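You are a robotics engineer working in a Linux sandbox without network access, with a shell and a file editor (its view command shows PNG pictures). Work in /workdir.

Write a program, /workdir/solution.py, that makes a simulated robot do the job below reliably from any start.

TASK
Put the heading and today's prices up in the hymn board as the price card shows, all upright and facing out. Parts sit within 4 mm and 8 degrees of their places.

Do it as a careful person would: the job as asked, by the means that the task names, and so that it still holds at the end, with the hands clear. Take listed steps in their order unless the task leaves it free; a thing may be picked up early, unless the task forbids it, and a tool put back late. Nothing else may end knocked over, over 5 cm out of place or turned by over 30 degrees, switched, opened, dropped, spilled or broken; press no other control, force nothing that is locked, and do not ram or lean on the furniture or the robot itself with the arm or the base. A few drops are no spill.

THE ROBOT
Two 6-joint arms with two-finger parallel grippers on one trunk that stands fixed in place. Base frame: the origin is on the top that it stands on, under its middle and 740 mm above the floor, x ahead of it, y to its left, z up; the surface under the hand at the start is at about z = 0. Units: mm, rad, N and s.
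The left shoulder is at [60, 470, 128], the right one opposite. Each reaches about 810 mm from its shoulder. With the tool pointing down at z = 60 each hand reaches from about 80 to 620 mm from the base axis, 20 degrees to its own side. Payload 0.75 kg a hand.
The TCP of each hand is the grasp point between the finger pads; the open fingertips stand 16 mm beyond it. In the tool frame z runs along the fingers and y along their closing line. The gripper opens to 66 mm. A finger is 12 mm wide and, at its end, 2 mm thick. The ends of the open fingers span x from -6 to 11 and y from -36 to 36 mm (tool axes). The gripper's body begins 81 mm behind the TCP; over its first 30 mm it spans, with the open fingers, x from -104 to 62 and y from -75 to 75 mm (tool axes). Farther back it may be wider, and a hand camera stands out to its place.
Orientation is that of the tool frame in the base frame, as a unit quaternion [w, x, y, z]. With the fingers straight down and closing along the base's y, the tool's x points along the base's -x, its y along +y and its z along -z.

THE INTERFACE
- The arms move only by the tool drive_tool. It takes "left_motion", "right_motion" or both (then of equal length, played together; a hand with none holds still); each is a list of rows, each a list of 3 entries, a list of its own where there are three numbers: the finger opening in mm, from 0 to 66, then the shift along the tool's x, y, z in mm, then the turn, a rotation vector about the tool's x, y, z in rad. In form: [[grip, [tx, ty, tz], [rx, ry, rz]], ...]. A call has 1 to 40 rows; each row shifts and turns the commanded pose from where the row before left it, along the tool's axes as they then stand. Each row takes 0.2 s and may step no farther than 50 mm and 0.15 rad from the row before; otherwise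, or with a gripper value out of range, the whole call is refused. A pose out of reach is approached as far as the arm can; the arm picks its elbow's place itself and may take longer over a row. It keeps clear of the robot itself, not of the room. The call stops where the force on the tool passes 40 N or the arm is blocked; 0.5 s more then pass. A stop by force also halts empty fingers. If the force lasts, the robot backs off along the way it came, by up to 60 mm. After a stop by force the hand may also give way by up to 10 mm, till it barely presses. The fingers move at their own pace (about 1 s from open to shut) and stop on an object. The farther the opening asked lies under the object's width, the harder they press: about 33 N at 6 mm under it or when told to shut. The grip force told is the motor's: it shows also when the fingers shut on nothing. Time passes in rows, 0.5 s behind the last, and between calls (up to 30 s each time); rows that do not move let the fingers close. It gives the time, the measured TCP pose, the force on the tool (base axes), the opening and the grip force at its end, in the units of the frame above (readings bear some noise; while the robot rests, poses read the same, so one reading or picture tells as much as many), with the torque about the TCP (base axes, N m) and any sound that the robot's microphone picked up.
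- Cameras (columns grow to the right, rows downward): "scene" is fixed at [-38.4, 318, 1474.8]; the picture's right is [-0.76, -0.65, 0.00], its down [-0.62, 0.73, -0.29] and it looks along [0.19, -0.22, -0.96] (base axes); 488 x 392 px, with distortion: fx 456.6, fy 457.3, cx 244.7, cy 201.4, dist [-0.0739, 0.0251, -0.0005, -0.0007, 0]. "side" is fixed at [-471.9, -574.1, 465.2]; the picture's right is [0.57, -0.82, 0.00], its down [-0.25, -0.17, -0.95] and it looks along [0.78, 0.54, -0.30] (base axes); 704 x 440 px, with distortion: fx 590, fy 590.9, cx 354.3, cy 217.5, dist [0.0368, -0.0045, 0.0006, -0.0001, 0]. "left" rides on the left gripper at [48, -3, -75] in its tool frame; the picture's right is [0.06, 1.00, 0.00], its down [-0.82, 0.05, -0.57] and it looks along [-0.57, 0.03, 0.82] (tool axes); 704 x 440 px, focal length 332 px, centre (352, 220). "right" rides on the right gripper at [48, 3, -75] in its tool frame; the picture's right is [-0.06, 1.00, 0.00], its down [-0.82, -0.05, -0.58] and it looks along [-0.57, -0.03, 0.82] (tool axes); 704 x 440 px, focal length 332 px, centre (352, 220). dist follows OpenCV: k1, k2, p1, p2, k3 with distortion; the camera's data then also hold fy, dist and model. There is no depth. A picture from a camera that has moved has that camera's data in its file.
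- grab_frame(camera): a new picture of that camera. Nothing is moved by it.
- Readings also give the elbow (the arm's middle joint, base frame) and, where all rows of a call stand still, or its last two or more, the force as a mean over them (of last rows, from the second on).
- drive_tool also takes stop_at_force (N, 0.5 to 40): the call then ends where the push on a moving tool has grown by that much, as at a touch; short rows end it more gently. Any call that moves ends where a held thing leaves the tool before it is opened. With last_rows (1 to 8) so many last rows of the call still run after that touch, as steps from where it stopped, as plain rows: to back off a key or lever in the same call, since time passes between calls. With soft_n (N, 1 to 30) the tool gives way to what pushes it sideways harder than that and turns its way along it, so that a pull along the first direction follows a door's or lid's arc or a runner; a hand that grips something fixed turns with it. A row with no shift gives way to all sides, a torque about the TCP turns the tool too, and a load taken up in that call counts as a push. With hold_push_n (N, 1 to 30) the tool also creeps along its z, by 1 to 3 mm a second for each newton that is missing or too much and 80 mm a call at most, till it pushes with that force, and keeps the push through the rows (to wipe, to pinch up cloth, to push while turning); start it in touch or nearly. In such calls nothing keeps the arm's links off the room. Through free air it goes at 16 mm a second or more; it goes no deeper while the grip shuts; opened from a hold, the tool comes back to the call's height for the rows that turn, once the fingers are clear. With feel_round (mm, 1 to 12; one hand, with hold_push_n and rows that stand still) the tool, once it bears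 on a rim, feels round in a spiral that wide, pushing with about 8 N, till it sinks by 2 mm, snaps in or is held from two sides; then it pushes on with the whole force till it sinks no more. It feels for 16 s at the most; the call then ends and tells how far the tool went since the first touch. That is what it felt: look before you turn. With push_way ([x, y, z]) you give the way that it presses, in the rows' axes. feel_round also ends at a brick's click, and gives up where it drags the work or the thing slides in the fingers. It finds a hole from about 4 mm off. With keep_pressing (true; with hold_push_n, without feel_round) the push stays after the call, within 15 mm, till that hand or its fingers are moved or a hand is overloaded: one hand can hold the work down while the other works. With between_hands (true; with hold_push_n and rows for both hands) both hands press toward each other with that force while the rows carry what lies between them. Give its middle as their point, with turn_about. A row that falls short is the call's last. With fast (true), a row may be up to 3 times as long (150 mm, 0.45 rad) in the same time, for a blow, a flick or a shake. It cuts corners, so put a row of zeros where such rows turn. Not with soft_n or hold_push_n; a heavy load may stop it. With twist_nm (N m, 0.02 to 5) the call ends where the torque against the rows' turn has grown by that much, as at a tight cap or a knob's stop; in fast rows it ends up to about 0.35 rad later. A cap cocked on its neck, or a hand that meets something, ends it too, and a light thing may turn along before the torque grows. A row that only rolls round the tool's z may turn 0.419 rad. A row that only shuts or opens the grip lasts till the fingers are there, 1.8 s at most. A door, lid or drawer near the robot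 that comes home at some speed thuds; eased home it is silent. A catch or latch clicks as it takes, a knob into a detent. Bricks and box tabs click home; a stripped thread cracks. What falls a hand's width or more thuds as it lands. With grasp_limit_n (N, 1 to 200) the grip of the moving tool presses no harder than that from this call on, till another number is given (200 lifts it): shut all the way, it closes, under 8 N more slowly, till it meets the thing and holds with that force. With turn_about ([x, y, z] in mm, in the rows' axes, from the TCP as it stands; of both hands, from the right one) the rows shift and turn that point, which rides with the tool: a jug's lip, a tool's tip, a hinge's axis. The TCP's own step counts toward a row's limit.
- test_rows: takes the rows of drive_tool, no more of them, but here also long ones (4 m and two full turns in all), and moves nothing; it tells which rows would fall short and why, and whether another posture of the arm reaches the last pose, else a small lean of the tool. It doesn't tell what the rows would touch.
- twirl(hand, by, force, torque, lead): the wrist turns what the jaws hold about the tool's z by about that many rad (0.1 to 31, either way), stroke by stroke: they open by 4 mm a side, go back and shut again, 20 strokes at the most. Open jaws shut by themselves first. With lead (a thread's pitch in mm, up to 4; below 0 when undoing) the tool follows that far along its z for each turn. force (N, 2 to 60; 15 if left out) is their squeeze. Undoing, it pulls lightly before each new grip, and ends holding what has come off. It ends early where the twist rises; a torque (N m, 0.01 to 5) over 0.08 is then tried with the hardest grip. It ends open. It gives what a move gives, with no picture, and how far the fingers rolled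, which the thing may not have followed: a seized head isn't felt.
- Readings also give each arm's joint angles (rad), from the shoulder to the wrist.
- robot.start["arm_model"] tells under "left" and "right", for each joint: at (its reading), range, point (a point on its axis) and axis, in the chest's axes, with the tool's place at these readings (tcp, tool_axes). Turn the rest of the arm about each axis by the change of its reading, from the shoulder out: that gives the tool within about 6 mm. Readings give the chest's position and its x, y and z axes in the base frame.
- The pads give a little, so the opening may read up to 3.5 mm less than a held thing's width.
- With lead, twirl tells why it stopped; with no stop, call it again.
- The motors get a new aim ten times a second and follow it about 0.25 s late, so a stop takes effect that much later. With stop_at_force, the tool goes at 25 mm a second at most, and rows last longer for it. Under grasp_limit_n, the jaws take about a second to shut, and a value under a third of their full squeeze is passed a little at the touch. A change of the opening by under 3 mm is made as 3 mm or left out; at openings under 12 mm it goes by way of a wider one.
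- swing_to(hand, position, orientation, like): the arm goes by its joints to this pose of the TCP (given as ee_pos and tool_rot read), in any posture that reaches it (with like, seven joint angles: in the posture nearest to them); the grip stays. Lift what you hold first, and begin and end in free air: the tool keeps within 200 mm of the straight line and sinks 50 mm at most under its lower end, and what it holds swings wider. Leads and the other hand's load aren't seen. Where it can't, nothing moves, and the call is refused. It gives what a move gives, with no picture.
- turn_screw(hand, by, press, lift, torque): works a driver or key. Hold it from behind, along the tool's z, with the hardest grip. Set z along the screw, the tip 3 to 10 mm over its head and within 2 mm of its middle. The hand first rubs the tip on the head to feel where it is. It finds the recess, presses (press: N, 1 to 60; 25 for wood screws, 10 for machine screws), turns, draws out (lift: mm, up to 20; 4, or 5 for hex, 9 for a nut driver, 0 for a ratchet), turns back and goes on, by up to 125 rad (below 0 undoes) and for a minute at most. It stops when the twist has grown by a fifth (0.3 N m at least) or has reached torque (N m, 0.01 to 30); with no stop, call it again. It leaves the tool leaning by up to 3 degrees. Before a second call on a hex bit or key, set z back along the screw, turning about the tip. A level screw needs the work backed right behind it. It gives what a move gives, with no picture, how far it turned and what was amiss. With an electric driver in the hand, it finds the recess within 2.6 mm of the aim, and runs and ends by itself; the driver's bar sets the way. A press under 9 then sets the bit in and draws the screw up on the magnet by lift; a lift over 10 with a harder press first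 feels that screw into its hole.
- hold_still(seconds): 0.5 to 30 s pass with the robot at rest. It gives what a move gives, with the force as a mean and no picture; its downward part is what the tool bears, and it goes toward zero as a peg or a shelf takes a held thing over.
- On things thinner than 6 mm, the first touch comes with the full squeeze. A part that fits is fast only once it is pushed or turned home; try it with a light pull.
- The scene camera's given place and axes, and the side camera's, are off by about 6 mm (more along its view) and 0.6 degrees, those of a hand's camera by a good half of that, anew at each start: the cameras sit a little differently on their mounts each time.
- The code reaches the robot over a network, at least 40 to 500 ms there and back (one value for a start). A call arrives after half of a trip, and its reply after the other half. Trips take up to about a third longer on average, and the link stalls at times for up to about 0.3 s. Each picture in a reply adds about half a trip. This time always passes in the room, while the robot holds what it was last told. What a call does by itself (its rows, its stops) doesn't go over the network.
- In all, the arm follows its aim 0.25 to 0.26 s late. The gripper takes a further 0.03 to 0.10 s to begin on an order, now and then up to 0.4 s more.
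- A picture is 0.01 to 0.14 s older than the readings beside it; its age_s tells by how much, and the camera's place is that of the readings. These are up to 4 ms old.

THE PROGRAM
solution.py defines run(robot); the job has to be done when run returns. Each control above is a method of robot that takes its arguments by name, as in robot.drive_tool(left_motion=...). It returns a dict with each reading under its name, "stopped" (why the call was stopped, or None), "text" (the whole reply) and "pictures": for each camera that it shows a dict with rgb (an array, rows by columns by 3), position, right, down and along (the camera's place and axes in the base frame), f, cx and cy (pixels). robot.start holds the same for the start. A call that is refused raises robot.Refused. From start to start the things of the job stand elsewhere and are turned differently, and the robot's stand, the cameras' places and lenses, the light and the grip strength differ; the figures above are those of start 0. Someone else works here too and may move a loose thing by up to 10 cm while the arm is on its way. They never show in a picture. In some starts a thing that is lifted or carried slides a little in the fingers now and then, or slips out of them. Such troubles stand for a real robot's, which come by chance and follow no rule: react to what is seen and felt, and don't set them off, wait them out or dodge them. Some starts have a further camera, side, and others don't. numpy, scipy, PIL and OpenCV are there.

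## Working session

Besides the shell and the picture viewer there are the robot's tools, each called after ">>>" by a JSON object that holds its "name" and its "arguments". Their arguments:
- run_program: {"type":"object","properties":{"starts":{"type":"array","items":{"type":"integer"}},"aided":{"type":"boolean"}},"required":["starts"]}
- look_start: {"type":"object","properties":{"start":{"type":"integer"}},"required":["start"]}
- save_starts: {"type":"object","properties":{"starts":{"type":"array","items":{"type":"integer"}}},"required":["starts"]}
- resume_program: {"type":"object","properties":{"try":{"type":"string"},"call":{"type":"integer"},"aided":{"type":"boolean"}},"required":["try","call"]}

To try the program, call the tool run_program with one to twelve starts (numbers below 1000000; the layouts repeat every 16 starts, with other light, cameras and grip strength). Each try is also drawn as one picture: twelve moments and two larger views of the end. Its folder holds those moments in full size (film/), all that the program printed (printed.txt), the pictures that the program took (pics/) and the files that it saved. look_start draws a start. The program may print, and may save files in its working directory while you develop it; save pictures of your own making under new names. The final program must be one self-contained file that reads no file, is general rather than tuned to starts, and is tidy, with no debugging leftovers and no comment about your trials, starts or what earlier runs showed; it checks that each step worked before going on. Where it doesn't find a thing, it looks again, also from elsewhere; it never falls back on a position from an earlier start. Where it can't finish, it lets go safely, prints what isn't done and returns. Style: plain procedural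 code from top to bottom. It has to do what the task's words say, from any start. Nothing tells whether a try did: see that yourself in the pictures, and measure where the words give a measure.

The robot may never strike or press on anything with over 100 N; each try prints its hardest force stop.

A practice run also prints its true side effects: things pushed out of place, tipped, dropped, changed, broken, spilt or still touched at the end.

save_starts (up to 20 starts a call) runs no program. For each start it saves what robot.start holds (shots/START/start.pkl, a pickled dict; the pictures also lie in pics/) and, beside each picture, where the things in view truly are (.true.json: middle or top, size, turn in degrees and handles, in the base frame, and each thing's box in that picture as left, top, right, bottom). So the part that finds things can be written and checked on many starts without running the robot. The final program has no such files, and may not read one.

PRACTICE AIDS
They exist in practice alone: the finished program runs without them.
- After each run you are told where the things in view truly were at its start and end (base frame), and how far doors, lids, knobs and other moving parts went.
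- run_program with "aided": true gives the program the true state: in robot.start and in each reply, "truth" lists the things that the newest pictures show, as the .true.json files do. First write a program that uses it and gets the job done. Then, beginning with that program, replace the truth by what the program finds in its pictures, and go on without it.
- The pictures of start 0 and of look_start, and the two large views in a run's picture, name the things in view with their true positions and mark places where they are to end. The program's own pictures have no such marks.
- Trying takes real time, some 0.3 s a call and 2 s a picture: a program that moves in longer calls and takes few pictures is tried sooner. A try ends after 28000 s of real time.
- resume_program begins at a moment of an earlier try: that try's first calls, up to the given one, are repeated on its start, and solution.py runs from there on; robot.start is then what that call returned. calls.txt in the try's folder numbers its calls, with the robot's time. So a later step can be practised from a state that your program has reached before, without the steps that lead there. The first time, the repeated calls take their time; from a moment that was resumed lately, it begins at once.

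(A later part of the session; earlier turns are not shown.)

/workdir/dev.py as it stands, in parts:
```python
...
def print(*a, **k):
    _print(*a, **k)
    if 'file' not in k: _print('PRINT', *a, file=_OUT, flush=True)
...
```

View /workdir/runs/037_start238/film.png

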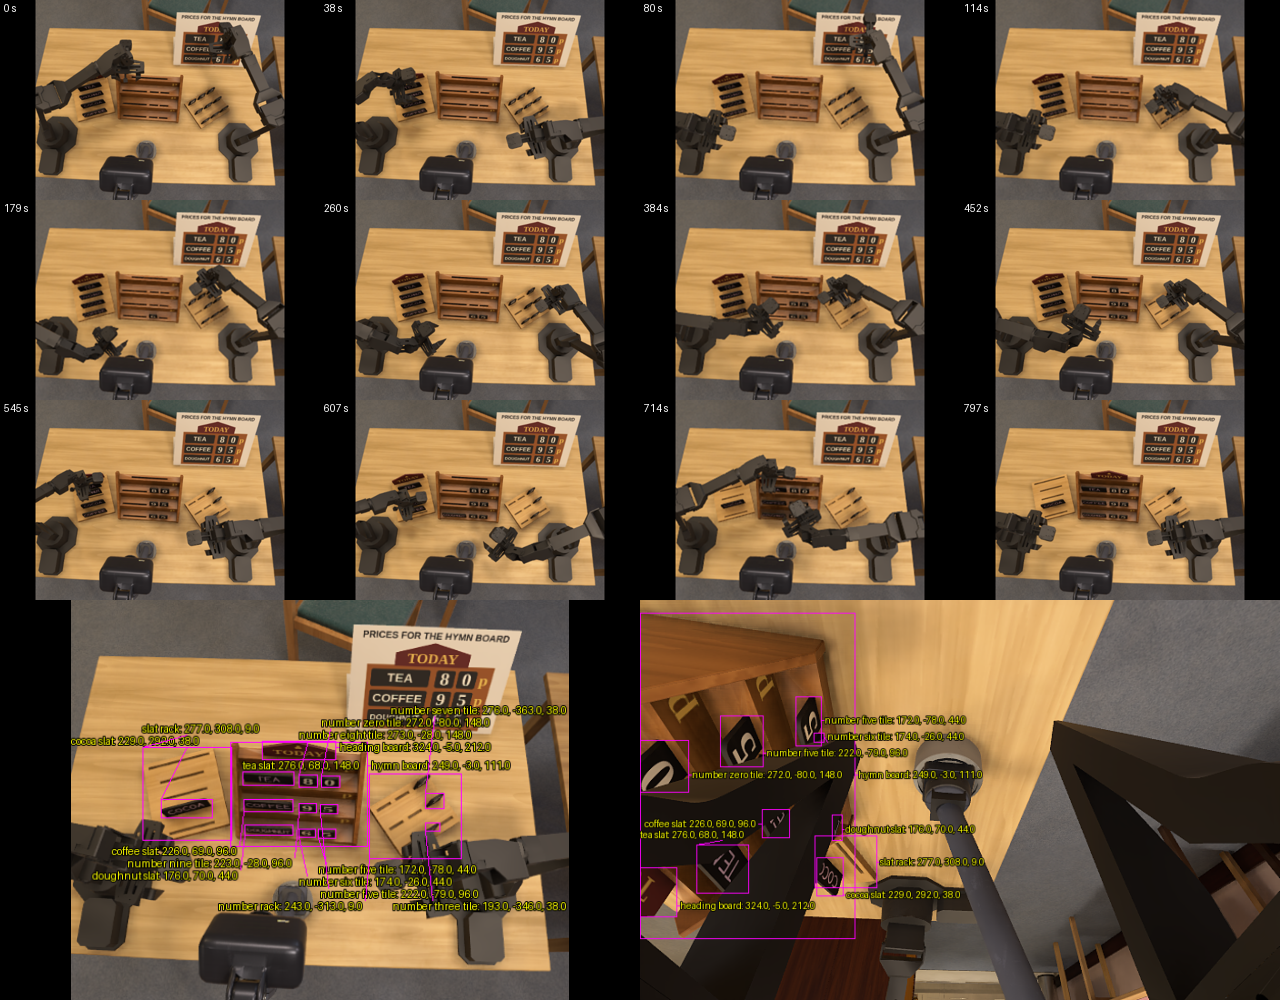

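```bash
cd /workdir && sed -n '1440,1710p' solution.py
```

```text
def find_fallen(job, arm, thing, slot, spot):
    """Look at a spot from all round for a slot's plate: its pose in the thing's frame, or None."""
    away = spot - arm.points[0]
    frame, views = pose(spot, [0, 0, np.arctan2(-away[0], away[1])]), []
    for azimuth in (0, -70, -140, 70, 140):
        with suppress(NoWay):
            shot = look_from(job, arm, frame, grid(azimuth + np.array([0, 20, -20]), [60, 68, 52], [300, 260]))
            track(thing, arm, shot)
            views.append((shot, camera_in(thing, arm, shot, arm.state)))
    if len(views) < 2:
        return None
    wooden, others = surroundings(job, arm, thing)
    plate = rough_plate(slot.kind, views, apply(inv(thing_pose(thing, arm.state)), spot), wooden, others)
    centre = pose([0, 0, PLATE_SIZE[slot.kind][1] / 2])
    guesses = [plate @ centre @ pose(shift, turn) @ inv(centre)
               for shift, turn in product(grid([-10, 0, 10], [0], [-10, 0, 10]), np.pi * np.eye(4, 3))]
    fits = [fit_plate(slot, views, guess, wooden, others) for guess in guesses]
    plate, good, bad = max(fits, key=lambda fit: fit[1] - fit[2])
    return plate if good > 60 + PLATE_SIZE[slot.kind][0] + 2 * bad else None


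def search(job, arm, rack, source, slot):
    """Look for a lost plate along its way and round the rack: the thing that it lies by and its place there, or None."""
    source.filled = rack.stray.filled = job.board.stray.filled = False
    start, end = slot_pose(arm, rack, source, 20)[:3, 3], slot_pose(arm, job.board, slot)[:3, 3]
    spots = [(rack, 0.9 * start + 0.1 * end), (job.board, end)]
    spots += [(rack, start + rot([0, 0, angle]) @ [220, 0, 0]) for angle in np.radians(range(0, 360, 60))]
    for thing, spot in spots:
        sight(job, arm, thing)
        plate = find_fallen(job, arm, thing, slot, spot)
        if plate is not None:
            thing.stray = SimpleNamespace(kind=slot.kind, frame=plate, filled=True)
            return thing, thing.stray
    return None


# ---------------------------------------------------------------- taking up a plate that lies badly

def face_grasps(kind):
    """The tool's poses on a plate that take it by its faces, from any side."""
    side = PLATE_SIZE[kind][0] / 2 - 9
    grasps = [pose([u, 0, z]) @ hand_turn(azimuth, tilt)
              for u, z, azimuth, tilt in grid([-side, 0, side], [8, 32, 50], [-90, 90], range(-180, 180, 30))]
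    return [grasp for grasp in grasps if clearance((PLATES[kind].planes, [0]), np.concatenate(HAND_BODY), grasp) > 15]


def off_centre(grasp):
    return np.linalg.norm(grasp[:3, 3] - [0, 0, 32]) / 40


def ways_to_take(kind):
    """Ways to take a plate by its faces or by two edges: each with its worth, the span, the opening and the tool's path.

    Where it barely fits between the fingers, one finger goes down first and draws up to its edge.
    """
    ways = []
    for grasp, (opening, short, worth) in product(face_grasps(kind), [(AJAR, 0, 3), (NARROW, 0, 1), (NARROW, 14, -2)]):
        path = [grasp @ pose([0, 0, -back - short]) for back in (70, 40, 20, 0)]
        ways.append(SimpleNamespace(worth=worth - off_centre(grasp), span=THICKNESS, opening=opening, path=path))
    drawing_up = [(3, 70, 0.15), (3, 40, 0.15), (3, 14, 0.15), (3, 0, 0.15), (-3, 0, 0.15), (-3, 0, 0)]
    for rank, (span, opening, u, z) in enumerate(PINCHES[kind]):
        across = pose([u, 0, z], [0, 0 if span == PLATE_SIZE[kind][0] else np.pi / 2, 0])
        finger, tight = pose([0, opening / 2, 16]), opening - span < 4
        for azimuth, face, lean, reach in grid([0, 180], [-90, 90], [0, -18, 18, -35, 35], [3, 8]):
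            grasp = across @ hand_turn(azimuth, face + lean) @ pose([-3, 0, reach - 16])
            path = [grasp @ finger @ pose([0, tight * aside, -back], [tight * tilt, 0, 0]) @ inv(finger)
                    for aside, back, tilt in drawing_up]
            ways.append(SimpleNamespace(worth=reach / 5 - abs(lean) / 12 - rank / 4, span=span, opening=opening, path=path))
    return ways


def hand_gap(giving, span, taking):
    """The least room between two hands with these poses on a plate, while the one closes and the other opens."""
    giver = np.concatenate([apply(giving, hand_points(opening)) for opening in (span, min(WIDE, span + 22))])
    taker = np.concatenate([apply(taking @ pose([0, 0, -back]), hand_points(opening))
                            for opening, back in ((THICKNESS, 0), (AJAR, 0), (AJAR, 25))])
    return KDTree(giver).query(taker, distance_upper_bound=15)[0].min()


def middle_grasp(kind, way, last):
    """A grasp with which the other hand can take a plate over and hand it back, or None."""
    grasps = face_grasps(kind)
    gaps = [min(hand_gap(way.path[-1], way.span, grasp), hand_gap(grasp, THICKNESS, last), 13) for grasp in grasps]
    best = np.argmax([gap - 2 * abs(grasp[:3, 2] @ last[:3, 2]) - off_centre(grasp) for gap, grasp in zip(gaps, grasps)])
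    return grasps[best] if gaps[best] > 6 else None


def approach(job, arm, thing, source, last):
    """Go to the start of the best way to take a plate. Gives that way and the other hand's grasp after it."""
    plate, room = slot_pose(arm, thing, source), obstacles(job, arm, source)
    ways = ways_to_take(source.kind)
    for way in ways:
        way.space = min(clearance(room, hand_points(way.opening), plate @ step @ pose([0, 0, -4])) for step in way.path)
    for way in sorted(ways, key=lambda way: -way.worth - min(way.space, 4)):
        if way.space > -0.5 and all(joints_for(arm, plate @ step)[1] for step in way.path):
            middle = middle_grasp(source.kind, way, last)
            if middle is not None:
                with suppress(NoWay):
                    travel(job, arm, plate @ way.path[0])
                    return way, middle
    raise NoWay("there is no room to take the plate")


def take_up(job, arm, thing, source, way):
    """Take a plate in this way, from its start on."""
    def tool_at(step):
        return slot_pose(arm, thing, source) @ step

    track(thing, arm, take_shot(job, arm))
    set_grip(job, arm, way.opening)
    glide(job, arm, [tool_at(way.path[2])])
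    track(thing, arm, take_shot(job, arm))
    settle(job, arm, tool_at(way.path[2]), np.array([[0, 0, 16]]), 1.0)
    glide(job, arm, [tool_at(step) for step in way.path[3:]], 3, False)
    set_grip(job, arm, 0)
    if abs(arm.opening - way.span + 1) > 3:
        set_grip(job, arm, way.opening)
        glide(job, arm, [tool_at(way.path[0])], free=False)
        raise Astray("the fingers didn't get the plate")
    arm.held, arm.in_hand, source.filled = source.kind, inv(way.path[-1]), False
    glide(job, arm, [pose([0, 0, 40]) @ tool_pose(arm)], 5, False)


def meeting(job, giver, grasp):
    """A pose of the held plate, in the board's frame, at which both arms stand most easily for a handover."""
    taker, best, least = other_arm(job, giver), None, np.inf
    tools = [(giver, inv(giver.in_hand)), (giver, inv(giver.in_hand) @ pose([0, 0, -70])),
             (taker, grasp), (taker, grasp @ pose([0, 0, -110]))]
    random, room = np.random.default_rng(job.failures), obstacles(job, giver)
    for turn in Rotation.random(3000, random).as_matrix():
        plate = pose_from(random.uniform([200, -40, 330], [340, 40, 430]), turn)
        if all((plate @ tool)[1:3, 2] @ [arm.side, 0.5] < -0.6 for arm, tool in tools):
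            postures = [joints_for(arm, plate @ tool) for arm, tool in tools]
            strain = max(np.linalg.norm((joints[2:] - [1.4, 0, 1.2, 0]) * [1, 0.7, 1.5, 0.3]) for joints, _ in postures)
            space = clearance(room, carried_points(giver), plate @ inv(giver.in_hand))
            if strain < least and space > 40 and all(reached for _, reached in postures):
                best, least = plate, strain
    if best is None:
        raise NoWay("the hands can't meet")
    return inv(thing_pose(job.board, giver.state)) @ best


def hand_over(job, giver, grasp):
    """Pass the held plate to the other hand, which takes it with this grasp."""
    taker = other_arm(job, giver)
    park(job, taker)
    sight(job, taker, job.board)
    travel(job, giver, thing_pose(job.board, giver.state) @ meeting(job, giver, grasp) @ inv(giver.in_hand))
    target = thing_pose(job.board, taker.state) @ tool_in_board(job, giver) @ giver.in_hand @ grasp
    travel(job, taker, target @ pose([0, 0, -110]))
    set_grip(job, taker, AJAR)
    glide(job, taker, [target @ pose([0, 0, -50])])
    glide(job, taker, [target], 5)
    set_grip(job, taker, 0)
    if not 1.5 < taker.opening < 7:
        set_grip(job, taker, AJAR)
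        glide(job, taker, [target @ pose([0, 0, -110])])
        raise Trouble("the other hand didn't get the plate")
    taker.held, taker.in_hand, giver.held = giver.held, inv(grasp), None
    set_grip(job, giver, min(WIDE, giver.opening + 22))
    glide(job, giver, [tool_pose(giver) @ pose([0, 0, -70])])
    set_grip(job, giver, WIDE)


def fetch(job, arm, thing, source, slot):
    """Get hold of a plate. Gives the handovers, if any, after which it is held as its slot of the board needs it."""
    look_round(job)
    sight(job, arm, job.board)
    sight(job, arm, thing)
    grasp = choose_grasp(job, arm, thing, source, slot)
    if grasp is not None:
        pick(job, arm, thing, source, grasp)
        return []
    grasp = choose_grasp(job, arm, None, None, slot)
    if grasp is None:
        raise NoWay("the plate's slot is out of reach")
    way, middle = approach(job, arm, thing, source, grasp)
    take_up(job, arm, thing, source, way)
    return [(arm, middle), (other_arm(job, arm), grasp)]


# ---------------------------------------------------------------- the job

def draw_back(job, arm):
    look_round(job)
    for each in (other_arm(job, arm), arm):
        park(job, each, outside=job.failures == 2)
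        if not each.held:
            set_grip(job, each, WIDE)


def regroup(job, arm):
    """Draw back and look at everything afresh."""
    draw_back(job, arm)
    for each in job.arms:
        each.seen.clear()
        each.covariance += np.diag(np.r_[np.multiply(JOINT_ERRORS, 0.3), np.zeros(3), np.tile([12, 12, 0.04], 4)] ** 2)
    look_round(job, afresh=True)


def persist(step, job, arm, *arguments):
    """Do a step, with a fresh look after each failure."""
    for failures in range(RETRIES + 1):
        job.failures = failures
        try:
            if failures:
                regroup(job, arm)
            return step(job, arm, *arguments)
        except Astray:
            raise
        except (Trouble, job.robot.Refused) as trouble:
            print(f"{step.__name__}: {trouble}")
    raise Trouble(f"{step.__name__} failed again and again")


def put_up(job, arm, rack, source, slot):
    """Bring a plate into its slot of the board. Where that goes wrong, see where it is and take it anew."""
    slot.writing, whereabouts = source.writing, (rack, source)
    for _ in range(5):
        try:
            for giver, grasp in persist(fetch, job, arm, *whereabouts, slot):
                persist(hand_over, job, giver, grasp)
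            persist(place, job, arm, slot)
            let_go(job, arm)
            if is_seated(slot, watch_plate(job, arm, slot, slot.frame)):
                return True
        except Trouble as trouble:
            print(trouble)
        for each in job.arms:
            if each.held:
                with suppress(Astray):
                    persist(put_back, job, each, rack, source)
                    let_go(job, each)
        persist(draw_back, job, arm)
        nearer = min(job.arms, key=lambda each: np.linalg.norm(slot_pose(each, job.board, slot)[:3, 3] - each.points[0]))
        if is_seated(slot, persist(look_into, job, nearer, slot)):
            return True
        whereabouts = (job.board, slot) if slot.filled else persist(search, job, arm, rack, source, slot)
        if whereabouts is None:
            break
    return False


def fill_board(job):
    """The digits first, then the slats, and last the heading, which would stand in the hands' way."""
    left, right = job.arms
    find_things(job)
    persist(learn_arm, job, left)
    park(job, left)
    persist(learn_arm, job, right)
    persist(read_card, job, right)
    for arm, rack in ((right, job.tiles), (left, job.slats)):
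        park(job, other_arm(job, arm))
        for source, slot in persist(choose_plates, job, arm, rack):
            slot.done = put_up(job, arm, rack, source, slot)


def run(robot):
    job = new_job(robot)
    try:
        fill_board(job)
    except (Trouble, robot.Refused) as trouble:
        print(trouble)
    for arm in job.arms:
        with suppress(Trouble, robot.Refused):
            park(job, arm)
            if arm.held:
                set_down(job, arm)
    missing = [name for name, slot in zip(SLOT_NAMES, job.board.slots) if not slot.done]
    print("Not done: " + ", ".join(missing) if missing else "The heading and all prices are up.")
```

>>> {"name": "run_program", "arguments": {"starts": [237,239,240,241]}}

```text
start 237: the program ran to its end; ended at 813 s after 424 calls; force stops 0; side effects: none; picture: runs/038_start237/film.png
truly, at the start (base frame, mm): hymn board middle [282.0, 50.0, 111.0], turned -95.0 degrees; heading board middle [433.0, 333.0, 50.0], turned -98.0 degrees; tea slat middle [384.0, 340.0, 38.0], turned -98.0 degrees; number eight tile middle [383.0, -210.0, 38.0], turned -83.0 degrees; number zero tile middle [331.0, -278.0, 38.0], turned -83.0 degrees; coffee slat middle [235.0, 361.0, 38.0], turned -98.0 degrees; number nine tile middle [279.0, -345.0, 38.0], turned -83.0 degrees; number five tile middle [390.0, -270.0, 38.0], turned -83.0 degrees; doughnut slat middle [334.0, 347.0, 38.0], turned -98.0 degrees; number six tile middle [323.0, -218.0, 38.0], turned -83.0 degrees; number five tile middle [264.0, -226.0, 38.0], turned -83.0 degrees; number three tile middle [271.0, -285.0, 38.0], turned -83.0 degrees; number rack middle [331.0, -278.0, 9.0], turned -83.0 degrees; number seven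 tile middle [339.0, -337.0, 38.0], turned -83.0 degrees; number two tile middle [398.0, -329.0, 38.0], turned -83.0 degrees; cocoa slat middle [285.0, 354.0, 38.0], turned -98.0 degrees
truly, at the end (base frame, mm): hymn board middle [282.0, 50.0, 111.0], turned -95.0 degrees; heading board middle [357.0, 44.0, 212.0], turned -95.0 degrees; tea slat middle [313.0, 121.0, 148.0], turned -95.0 degrees; number eight tile middle [305.0, 23.0, 148.0], turned -95.0 degrees; number zero tile middle [300.0, -29.0, 148.0], turned -95.0 degrees; coffee slat middle [263.0, 125.0, 96.0], turned -95.0 degrees; number nine tile middle [254.0, 27.0, 96.0], turned -95.0 degrees; number five tile middle [250.0, -25.0, 96.0], turned -95.0 degrees; doughnut slat middle [213.0, 128.0, 44.0], turned -95.0 degrees; number six tile middle [205.0, 32.0, 44.0], turned -96.0 degrees; number five tile middle [200.0, -19.0, 44.0], turned -96.0 degrees; number three tile middle [269.0, -286.0, 38.0], turned -82.0 degrees; cocoa slat middle [284.0, 354.0, 38.0], turned -98.0 degrees; number seven tile middle [336.0, -338.0, 38.0], turned -82.0 degrees; number rack middle [328.0, -279.0, 9.0], turned -82.0 degrees; slat rack middle [334.0, 347.0, 9.0], turned -98.0 degrees
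The heading and all prices are up.

start 239: the program ran to its end; ended at 836 s after 436 calls; force stops 0; side effects: none; picture: runs/038_start239/film.png
truly, at the start (base frame, mm): hymn board middle [297.0, 59.0, 111.0], turned -85.0 degrees; heading board middle [451.0, 396.0, 50.0], turned -81.0 degrees; tea slat middle [401.0, 388.0, 38.0], turned -81.0 degrees; number eight tile middle [387.0, -207.0, 38.0], turned -82.0 degrees; number zero tile middle [336.0, -275.0, 38.0], turned -82.0 degrees; coffee slat middle [253.0, 364.0, 38.0], turned -81.0 degrees; number nine tile middle [284.0, -342.0, 38.0], turned -82.0 degrees; number five tile middle [395.0, -267.0, 38.0], turned -82.0 degrees; doughnut slat middle [352.0, 380.0, 38.0], turned -81.0 degrees; number six tile middle [328.0, -215.0, 38.0], turned -82.0 degrees; number five tile middle [268.0, -224.0, 38.0], turned -82.0 degrees; number three tile middle [276.0, -283.0, 38.0], turned -82.0 degrees; number rack middle [336.0, -275.0, 9.0], turned -82.0 degrees; cocoa slat middle [303.0, 372.0, 38.0], turned -81.0 degrees; number seven tile middle [344.0, -334.0, 38.0], turned -82.0 degrees; number two tile middle [403.0, -326.0, 38.0], turned -82.0 degrees
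truly, at the end (base frame, mm): hymn board middle [251.0, 25.0, 111.0], turned -87.0 degrees; heading board middle [326.0, 29.0, 212.0], turned -87.0 degrees; tea slat middle [272.0, 98.0, 148.0], turned -87.0 degrees; number eight tile middle [277.0, 1.0, 148.0], turned -87.0 degrees; number zero tile middle [281.0, -50.0, 148.0], turned -87.0 degrees; coffee slat middle [222.0, 94.0, 96.0], turned -87.0 degrees; number nine tile middle [228.0, -2.0, 96.0], turned -86.0 degrees; number five tile middle [231.0, -54.0, 96.0], turned -87.0 degrees; doughnut slat middle [172.0, 92.0, 44.0], turned -87.0 degrees; number six tile middle [177.0, -4.0, 44.0], turned -87.0 degrees; number five tile middle [181.0, -57.0, 44.0], turned -87.0 degrees; number three tile middle [276.0, -284.0, 38.0], turned -82.0 degrees; cocoa slat middle [302.0, 372.0, 38.0], turned -81.0 degrees; number seven tile middle [344.0, -335.0, 38.0], turned -82.0 degrees; number rack middle [335.0, -275.0, 9.0], turned -82.0 degrees
The heading and all prices are up.

start 240: the program ran to its end; ended at 778 s after 414 calls; force stops 0; side effects: none; picture: runs/038_start240/film.png
truly, at the start (base frame, mm): hymn board middle [247.0, 48.0, 111.0], turned -90.0 degrees; heading board middle [422.0, 335.0, 50.0], turned -116.0 degrees; tea slat middle [377.0, 358.0, 38.0], turned -116.0 degrees; number eight tile middle [297.0, -199.0, 38.0], turned -75.0 degrees; number zero tile middle [254.0, -272.0, 38.0], turned -75.0 degrees; coffee slat middle [243.0, 424.0, 38.0], turned -116.0 degrees; number nine tile middle [211.0, -345.0, 38.0], turned -75.0 degrees; number five tile middle [312.0, -257.0, 38.0], turned -75.0 degrees; doughnut slat middle [332.0, 380.0,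 38.0], turned -116.0 degrees; number six tile middle [239.0, -214.0, 38.0], turned -75.0 degrees; number five tile middle [181.0, -229.0, 38.0], turned -75.0 degrees; number two tile middle [327.0, -315.0, 38.0], turned -75.0 degrees; number seven tile middle [269.0, -330.0, 38.0], turned -75.0 degrees; number three tile middle [196.0, -287.0, 38.0], turned -75.0 degrees; number rack middle [254.0, -272.0, 9.0], turned -75.0 degrees; price card middle [546.0, -310.0, 133.0], turned -108.0 degrees
truly, at the end (base frame, mm): hymn board middle [247.0, 48.0, 111.0], turned -90.0 degrees; heading board middle [321.0, 47.0, 212.0], turned -90.0 degrees; tea slat middle [272.0, 120.0, 148.0], turned -90.0 degrees; number eight tile middle [271.0, 22.0, 148.0], turned -89.0 degrees; number zero tile middle [272.0, -29.0, 148.0], turned -90.0 degrees; coffee slat middle [221.0, 119.0, 96.0], turned -90.0 degrees; number nine tile middle [221.0, 22.0, 96.0], turned -89.0 degrees; number five tile middle [172.0, -29.0, 44.0], turned -89.0 degrees; doughnut slat middle [171.0, 120.0, 44.0], turned -90.0 degrees; number six tile middle [172.0, 23.0, 44.0], turned -89.0 degrees; number five tile middle [222.0, -30.0, 96.0], turned -89.0 degrees; number three tile middle [193.0, -289.0, 38.0], turned -75.0 degrees; number rack middle [251.0, -274.0, 9.0], turned -75.0 degrees; number seven tile middle [267.0, -331.0, 38.0], turned -74.0 degrees; number two tile middle [325.0, -315.0, 38.0], turned -75.0 degrees; cocoa slat middle [287.0, 402.0, 38.0], turned -116.0 degrees
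The heading and all prices are up.

start 241: the program ran to its end; ended at 667 s after 416 calls; force stops 0; side effects: none; picture: runs/038_start241/film.png
truly, at the start (base frame, mm): hymn board middle [253.0, -49.0, 111.0], turned -94.0 degrees; heading board middle [378.0, 243.0, 50.0], turned -89.0 degrees; tea slat middle [328.0, 242.0, 38.0], turned -89.0 degrees; number eight tile middle [363.0, -295.0, 38.0], turned -91.0 degrees; number zero tile middle [302.0, -354.0, 38.0], turned -91.0 degrees; coffee slat middle [178.0, 239.0, 38.0], turned -89.0 degrees; number nine tile middle [241.0, -413.0, 38.0], turned -91.0 degrees; number five tile middle [362.0, -355.0, 38.0], turned -91.0 degrees; doughnut slat middle [278.0, 241.0, 38.0], turned -89.0 degrees; number six tile middle [303.0, -294.0, 38.0], turned -91.0 degrees; number five tile middle [243.0, -293.0, 38.0], turned -91.0 degrees; number three tile middle [242.0, -353.0, 38.0], turned -91.0 degrees; number seven tile middle [301.0, -414.0, 38.0], turned -91.0 degrees; number two tile middle [361.0, -415.0, 38.0], turned -91.0 degrees; number rack middle [302.0, -354.0, 9.0], turned -91.0 degrees; cocoa slat middle [228.0, 240.0, 38.0], turned -89.0 degrees
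truly, at the end (base frame, mm): hymn board middle [253.0, -49.0, 111.0], turned -94.0 degrees; heading board middle [327.0, -54.0, 212.0], turned -94.0 degrees; tea slat middle [282.0, 21.0, 148.0], turned -94.0 degrees; number eight tile middle [276.0, -76.0, 148.0], turned -94.0 degrees; number zero tile middle [272.0, -126.0, 148.0], turned -94.0 degrees; coffee slat middle [232.0, 25.0, 96.0], turned -94.0 degrees; number nine tile middle [226.0, -72.0, 96.0], turned -94.0 degrees; number five tile middle [223.0, -123.0, 96.0], turned -94.0 degrees; doughnut slat middle [182.0, 27.0, 44.0], turned -94.0 degrees; number six tile middle [176.0, -69.0, 44.0], turned -94.0 degrees; number five tile middle [172.0, -121.0, 44.0], turned -94.0 degrees; cocoa slat middle [228.0, 241.0, 38.0], turned -89.0 degrees; number three tile middle [242.0, -354.0, 38.0], turned -91.0 degrees; slat rack middle [278.0, 241.0, 9.0], turned -89.0 degrees; number rack middle [302.0, -354.0, 9.0], turned -91.0 degrees; number seven tile middle [301.0, -414.0, 38.0], turned -91.0 degrees
The heading and all prices are up.
```

```bash
cd /workdir && python - <<'E'
import numpy as np
R={
237:"282 50 -95|357 44 212 -95|313 121 148 -95|305 23 148 -95|300 -29 148 -95|263 125 96 -95|254 27 96 -95|250 -25 96 -95|213 128 44 -95|205 32 44 -96|200 -19 44 -96",
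239:"251 25 -87|326 29 212 -87|272 98 148 -87|277 1 148 -87|281 -50 148 -87|222 94 96 -87|228 -2 96 -86|231 -54 96 -87|172 92 44 -87|177 -4 44 -87|181 -57 44 -87",
240:"247 48 -90|321 47 212 -90|272 120 148 -90|271 22 148 -89|272 -29 148 -90|221 119 96 -90|221 22 96 -89|222 -30 96 -89|171 120 44 -90|172 23 44 -89|172 -29 44 -89",
241:"253 -49 -94|327 -54 212 -94|282 21 148 -94|276 -76 148 -94|272 -126 148 -94|232 25 96 -94|226 -72 96 -94|223 -123 96 -94|182 27 44 -94|176 -69 44 -94|172 -121 44 -94"}
W=[(0,75,212)]+[(u,v,z) for v,z in((25,148),(-25,96),(-75,44)) for u in(-72,25,77)]
for s,t in R.items():
    b,*P=[np.array(x.split(),float) for x in t.split('|')]; a=np.radians(b[2]); M=np.array([[np.cos(a),np.sin(a)],[-np.sin(a),np.cos(a)]])
    e=[np.linalg.norm(np.r_[M@(p[:2]-b[:2]),p[2]]-w) for p,w in zip(P,W)]
    print(s,'worst %.1f mm, %.0f deg'%(max(e),max(abs(p[3]-b[2]) for p in P)))
E
cmp solution.py runs/038_start239/solution.py && cmp solution.py runs/037_start226/solution.py && echo same; cat runs/038_*/printed.txt
```

```text
237 worst 1.5 mm, 1 deg
239 worst 1.6 mm, 1 deg
240 worst 1.4 mm, 1 deg
241 worst 1.7 mm, 0 deg
same
The heading and all prices are up.
The heading and all prices are up.
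The heading and all prices are up.
The heading and all prices are up.
```

View /workdir/runs/038_start239/film.png

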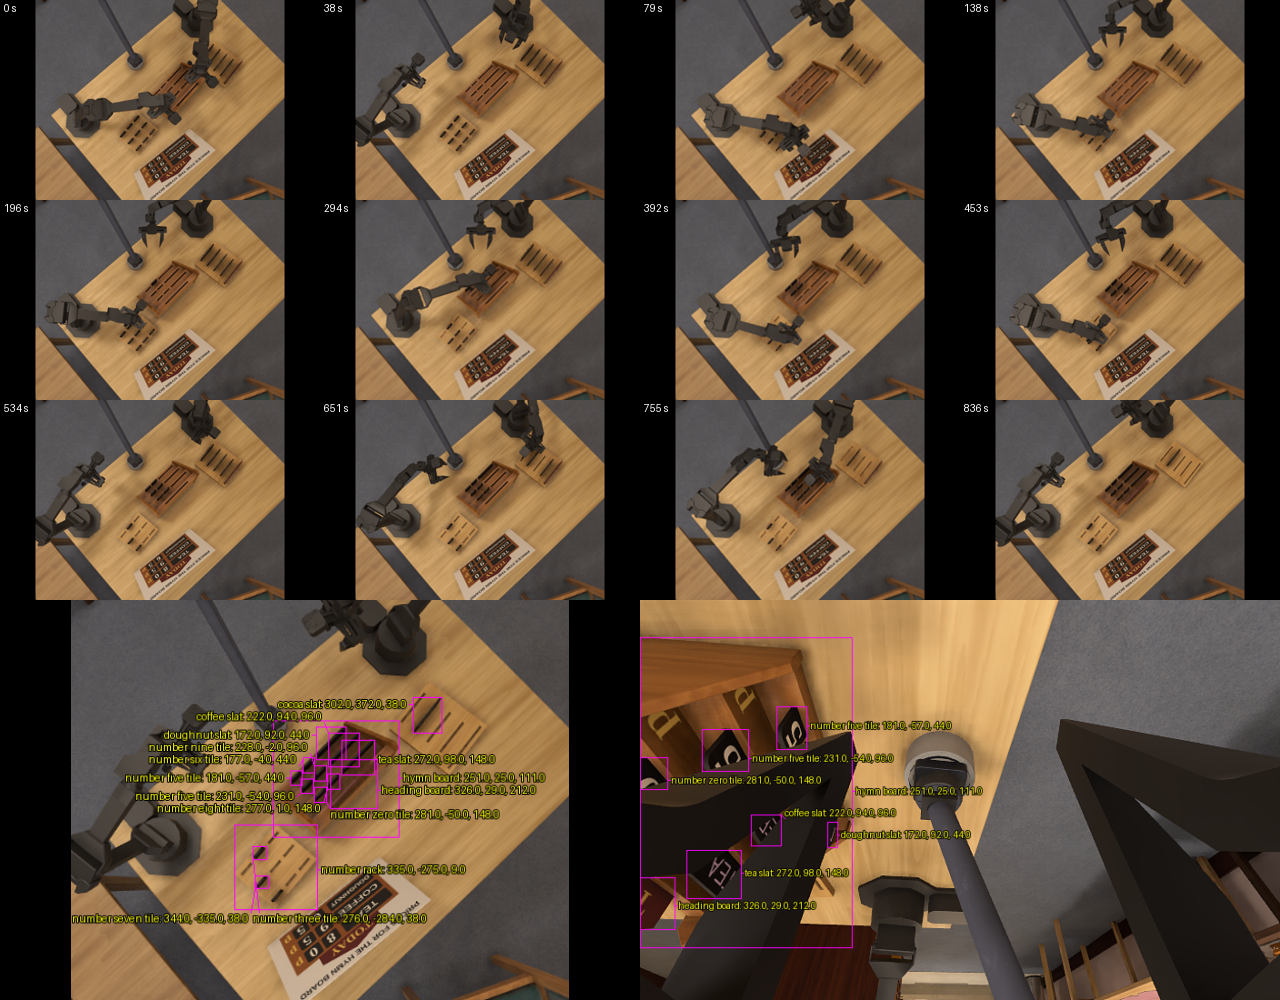

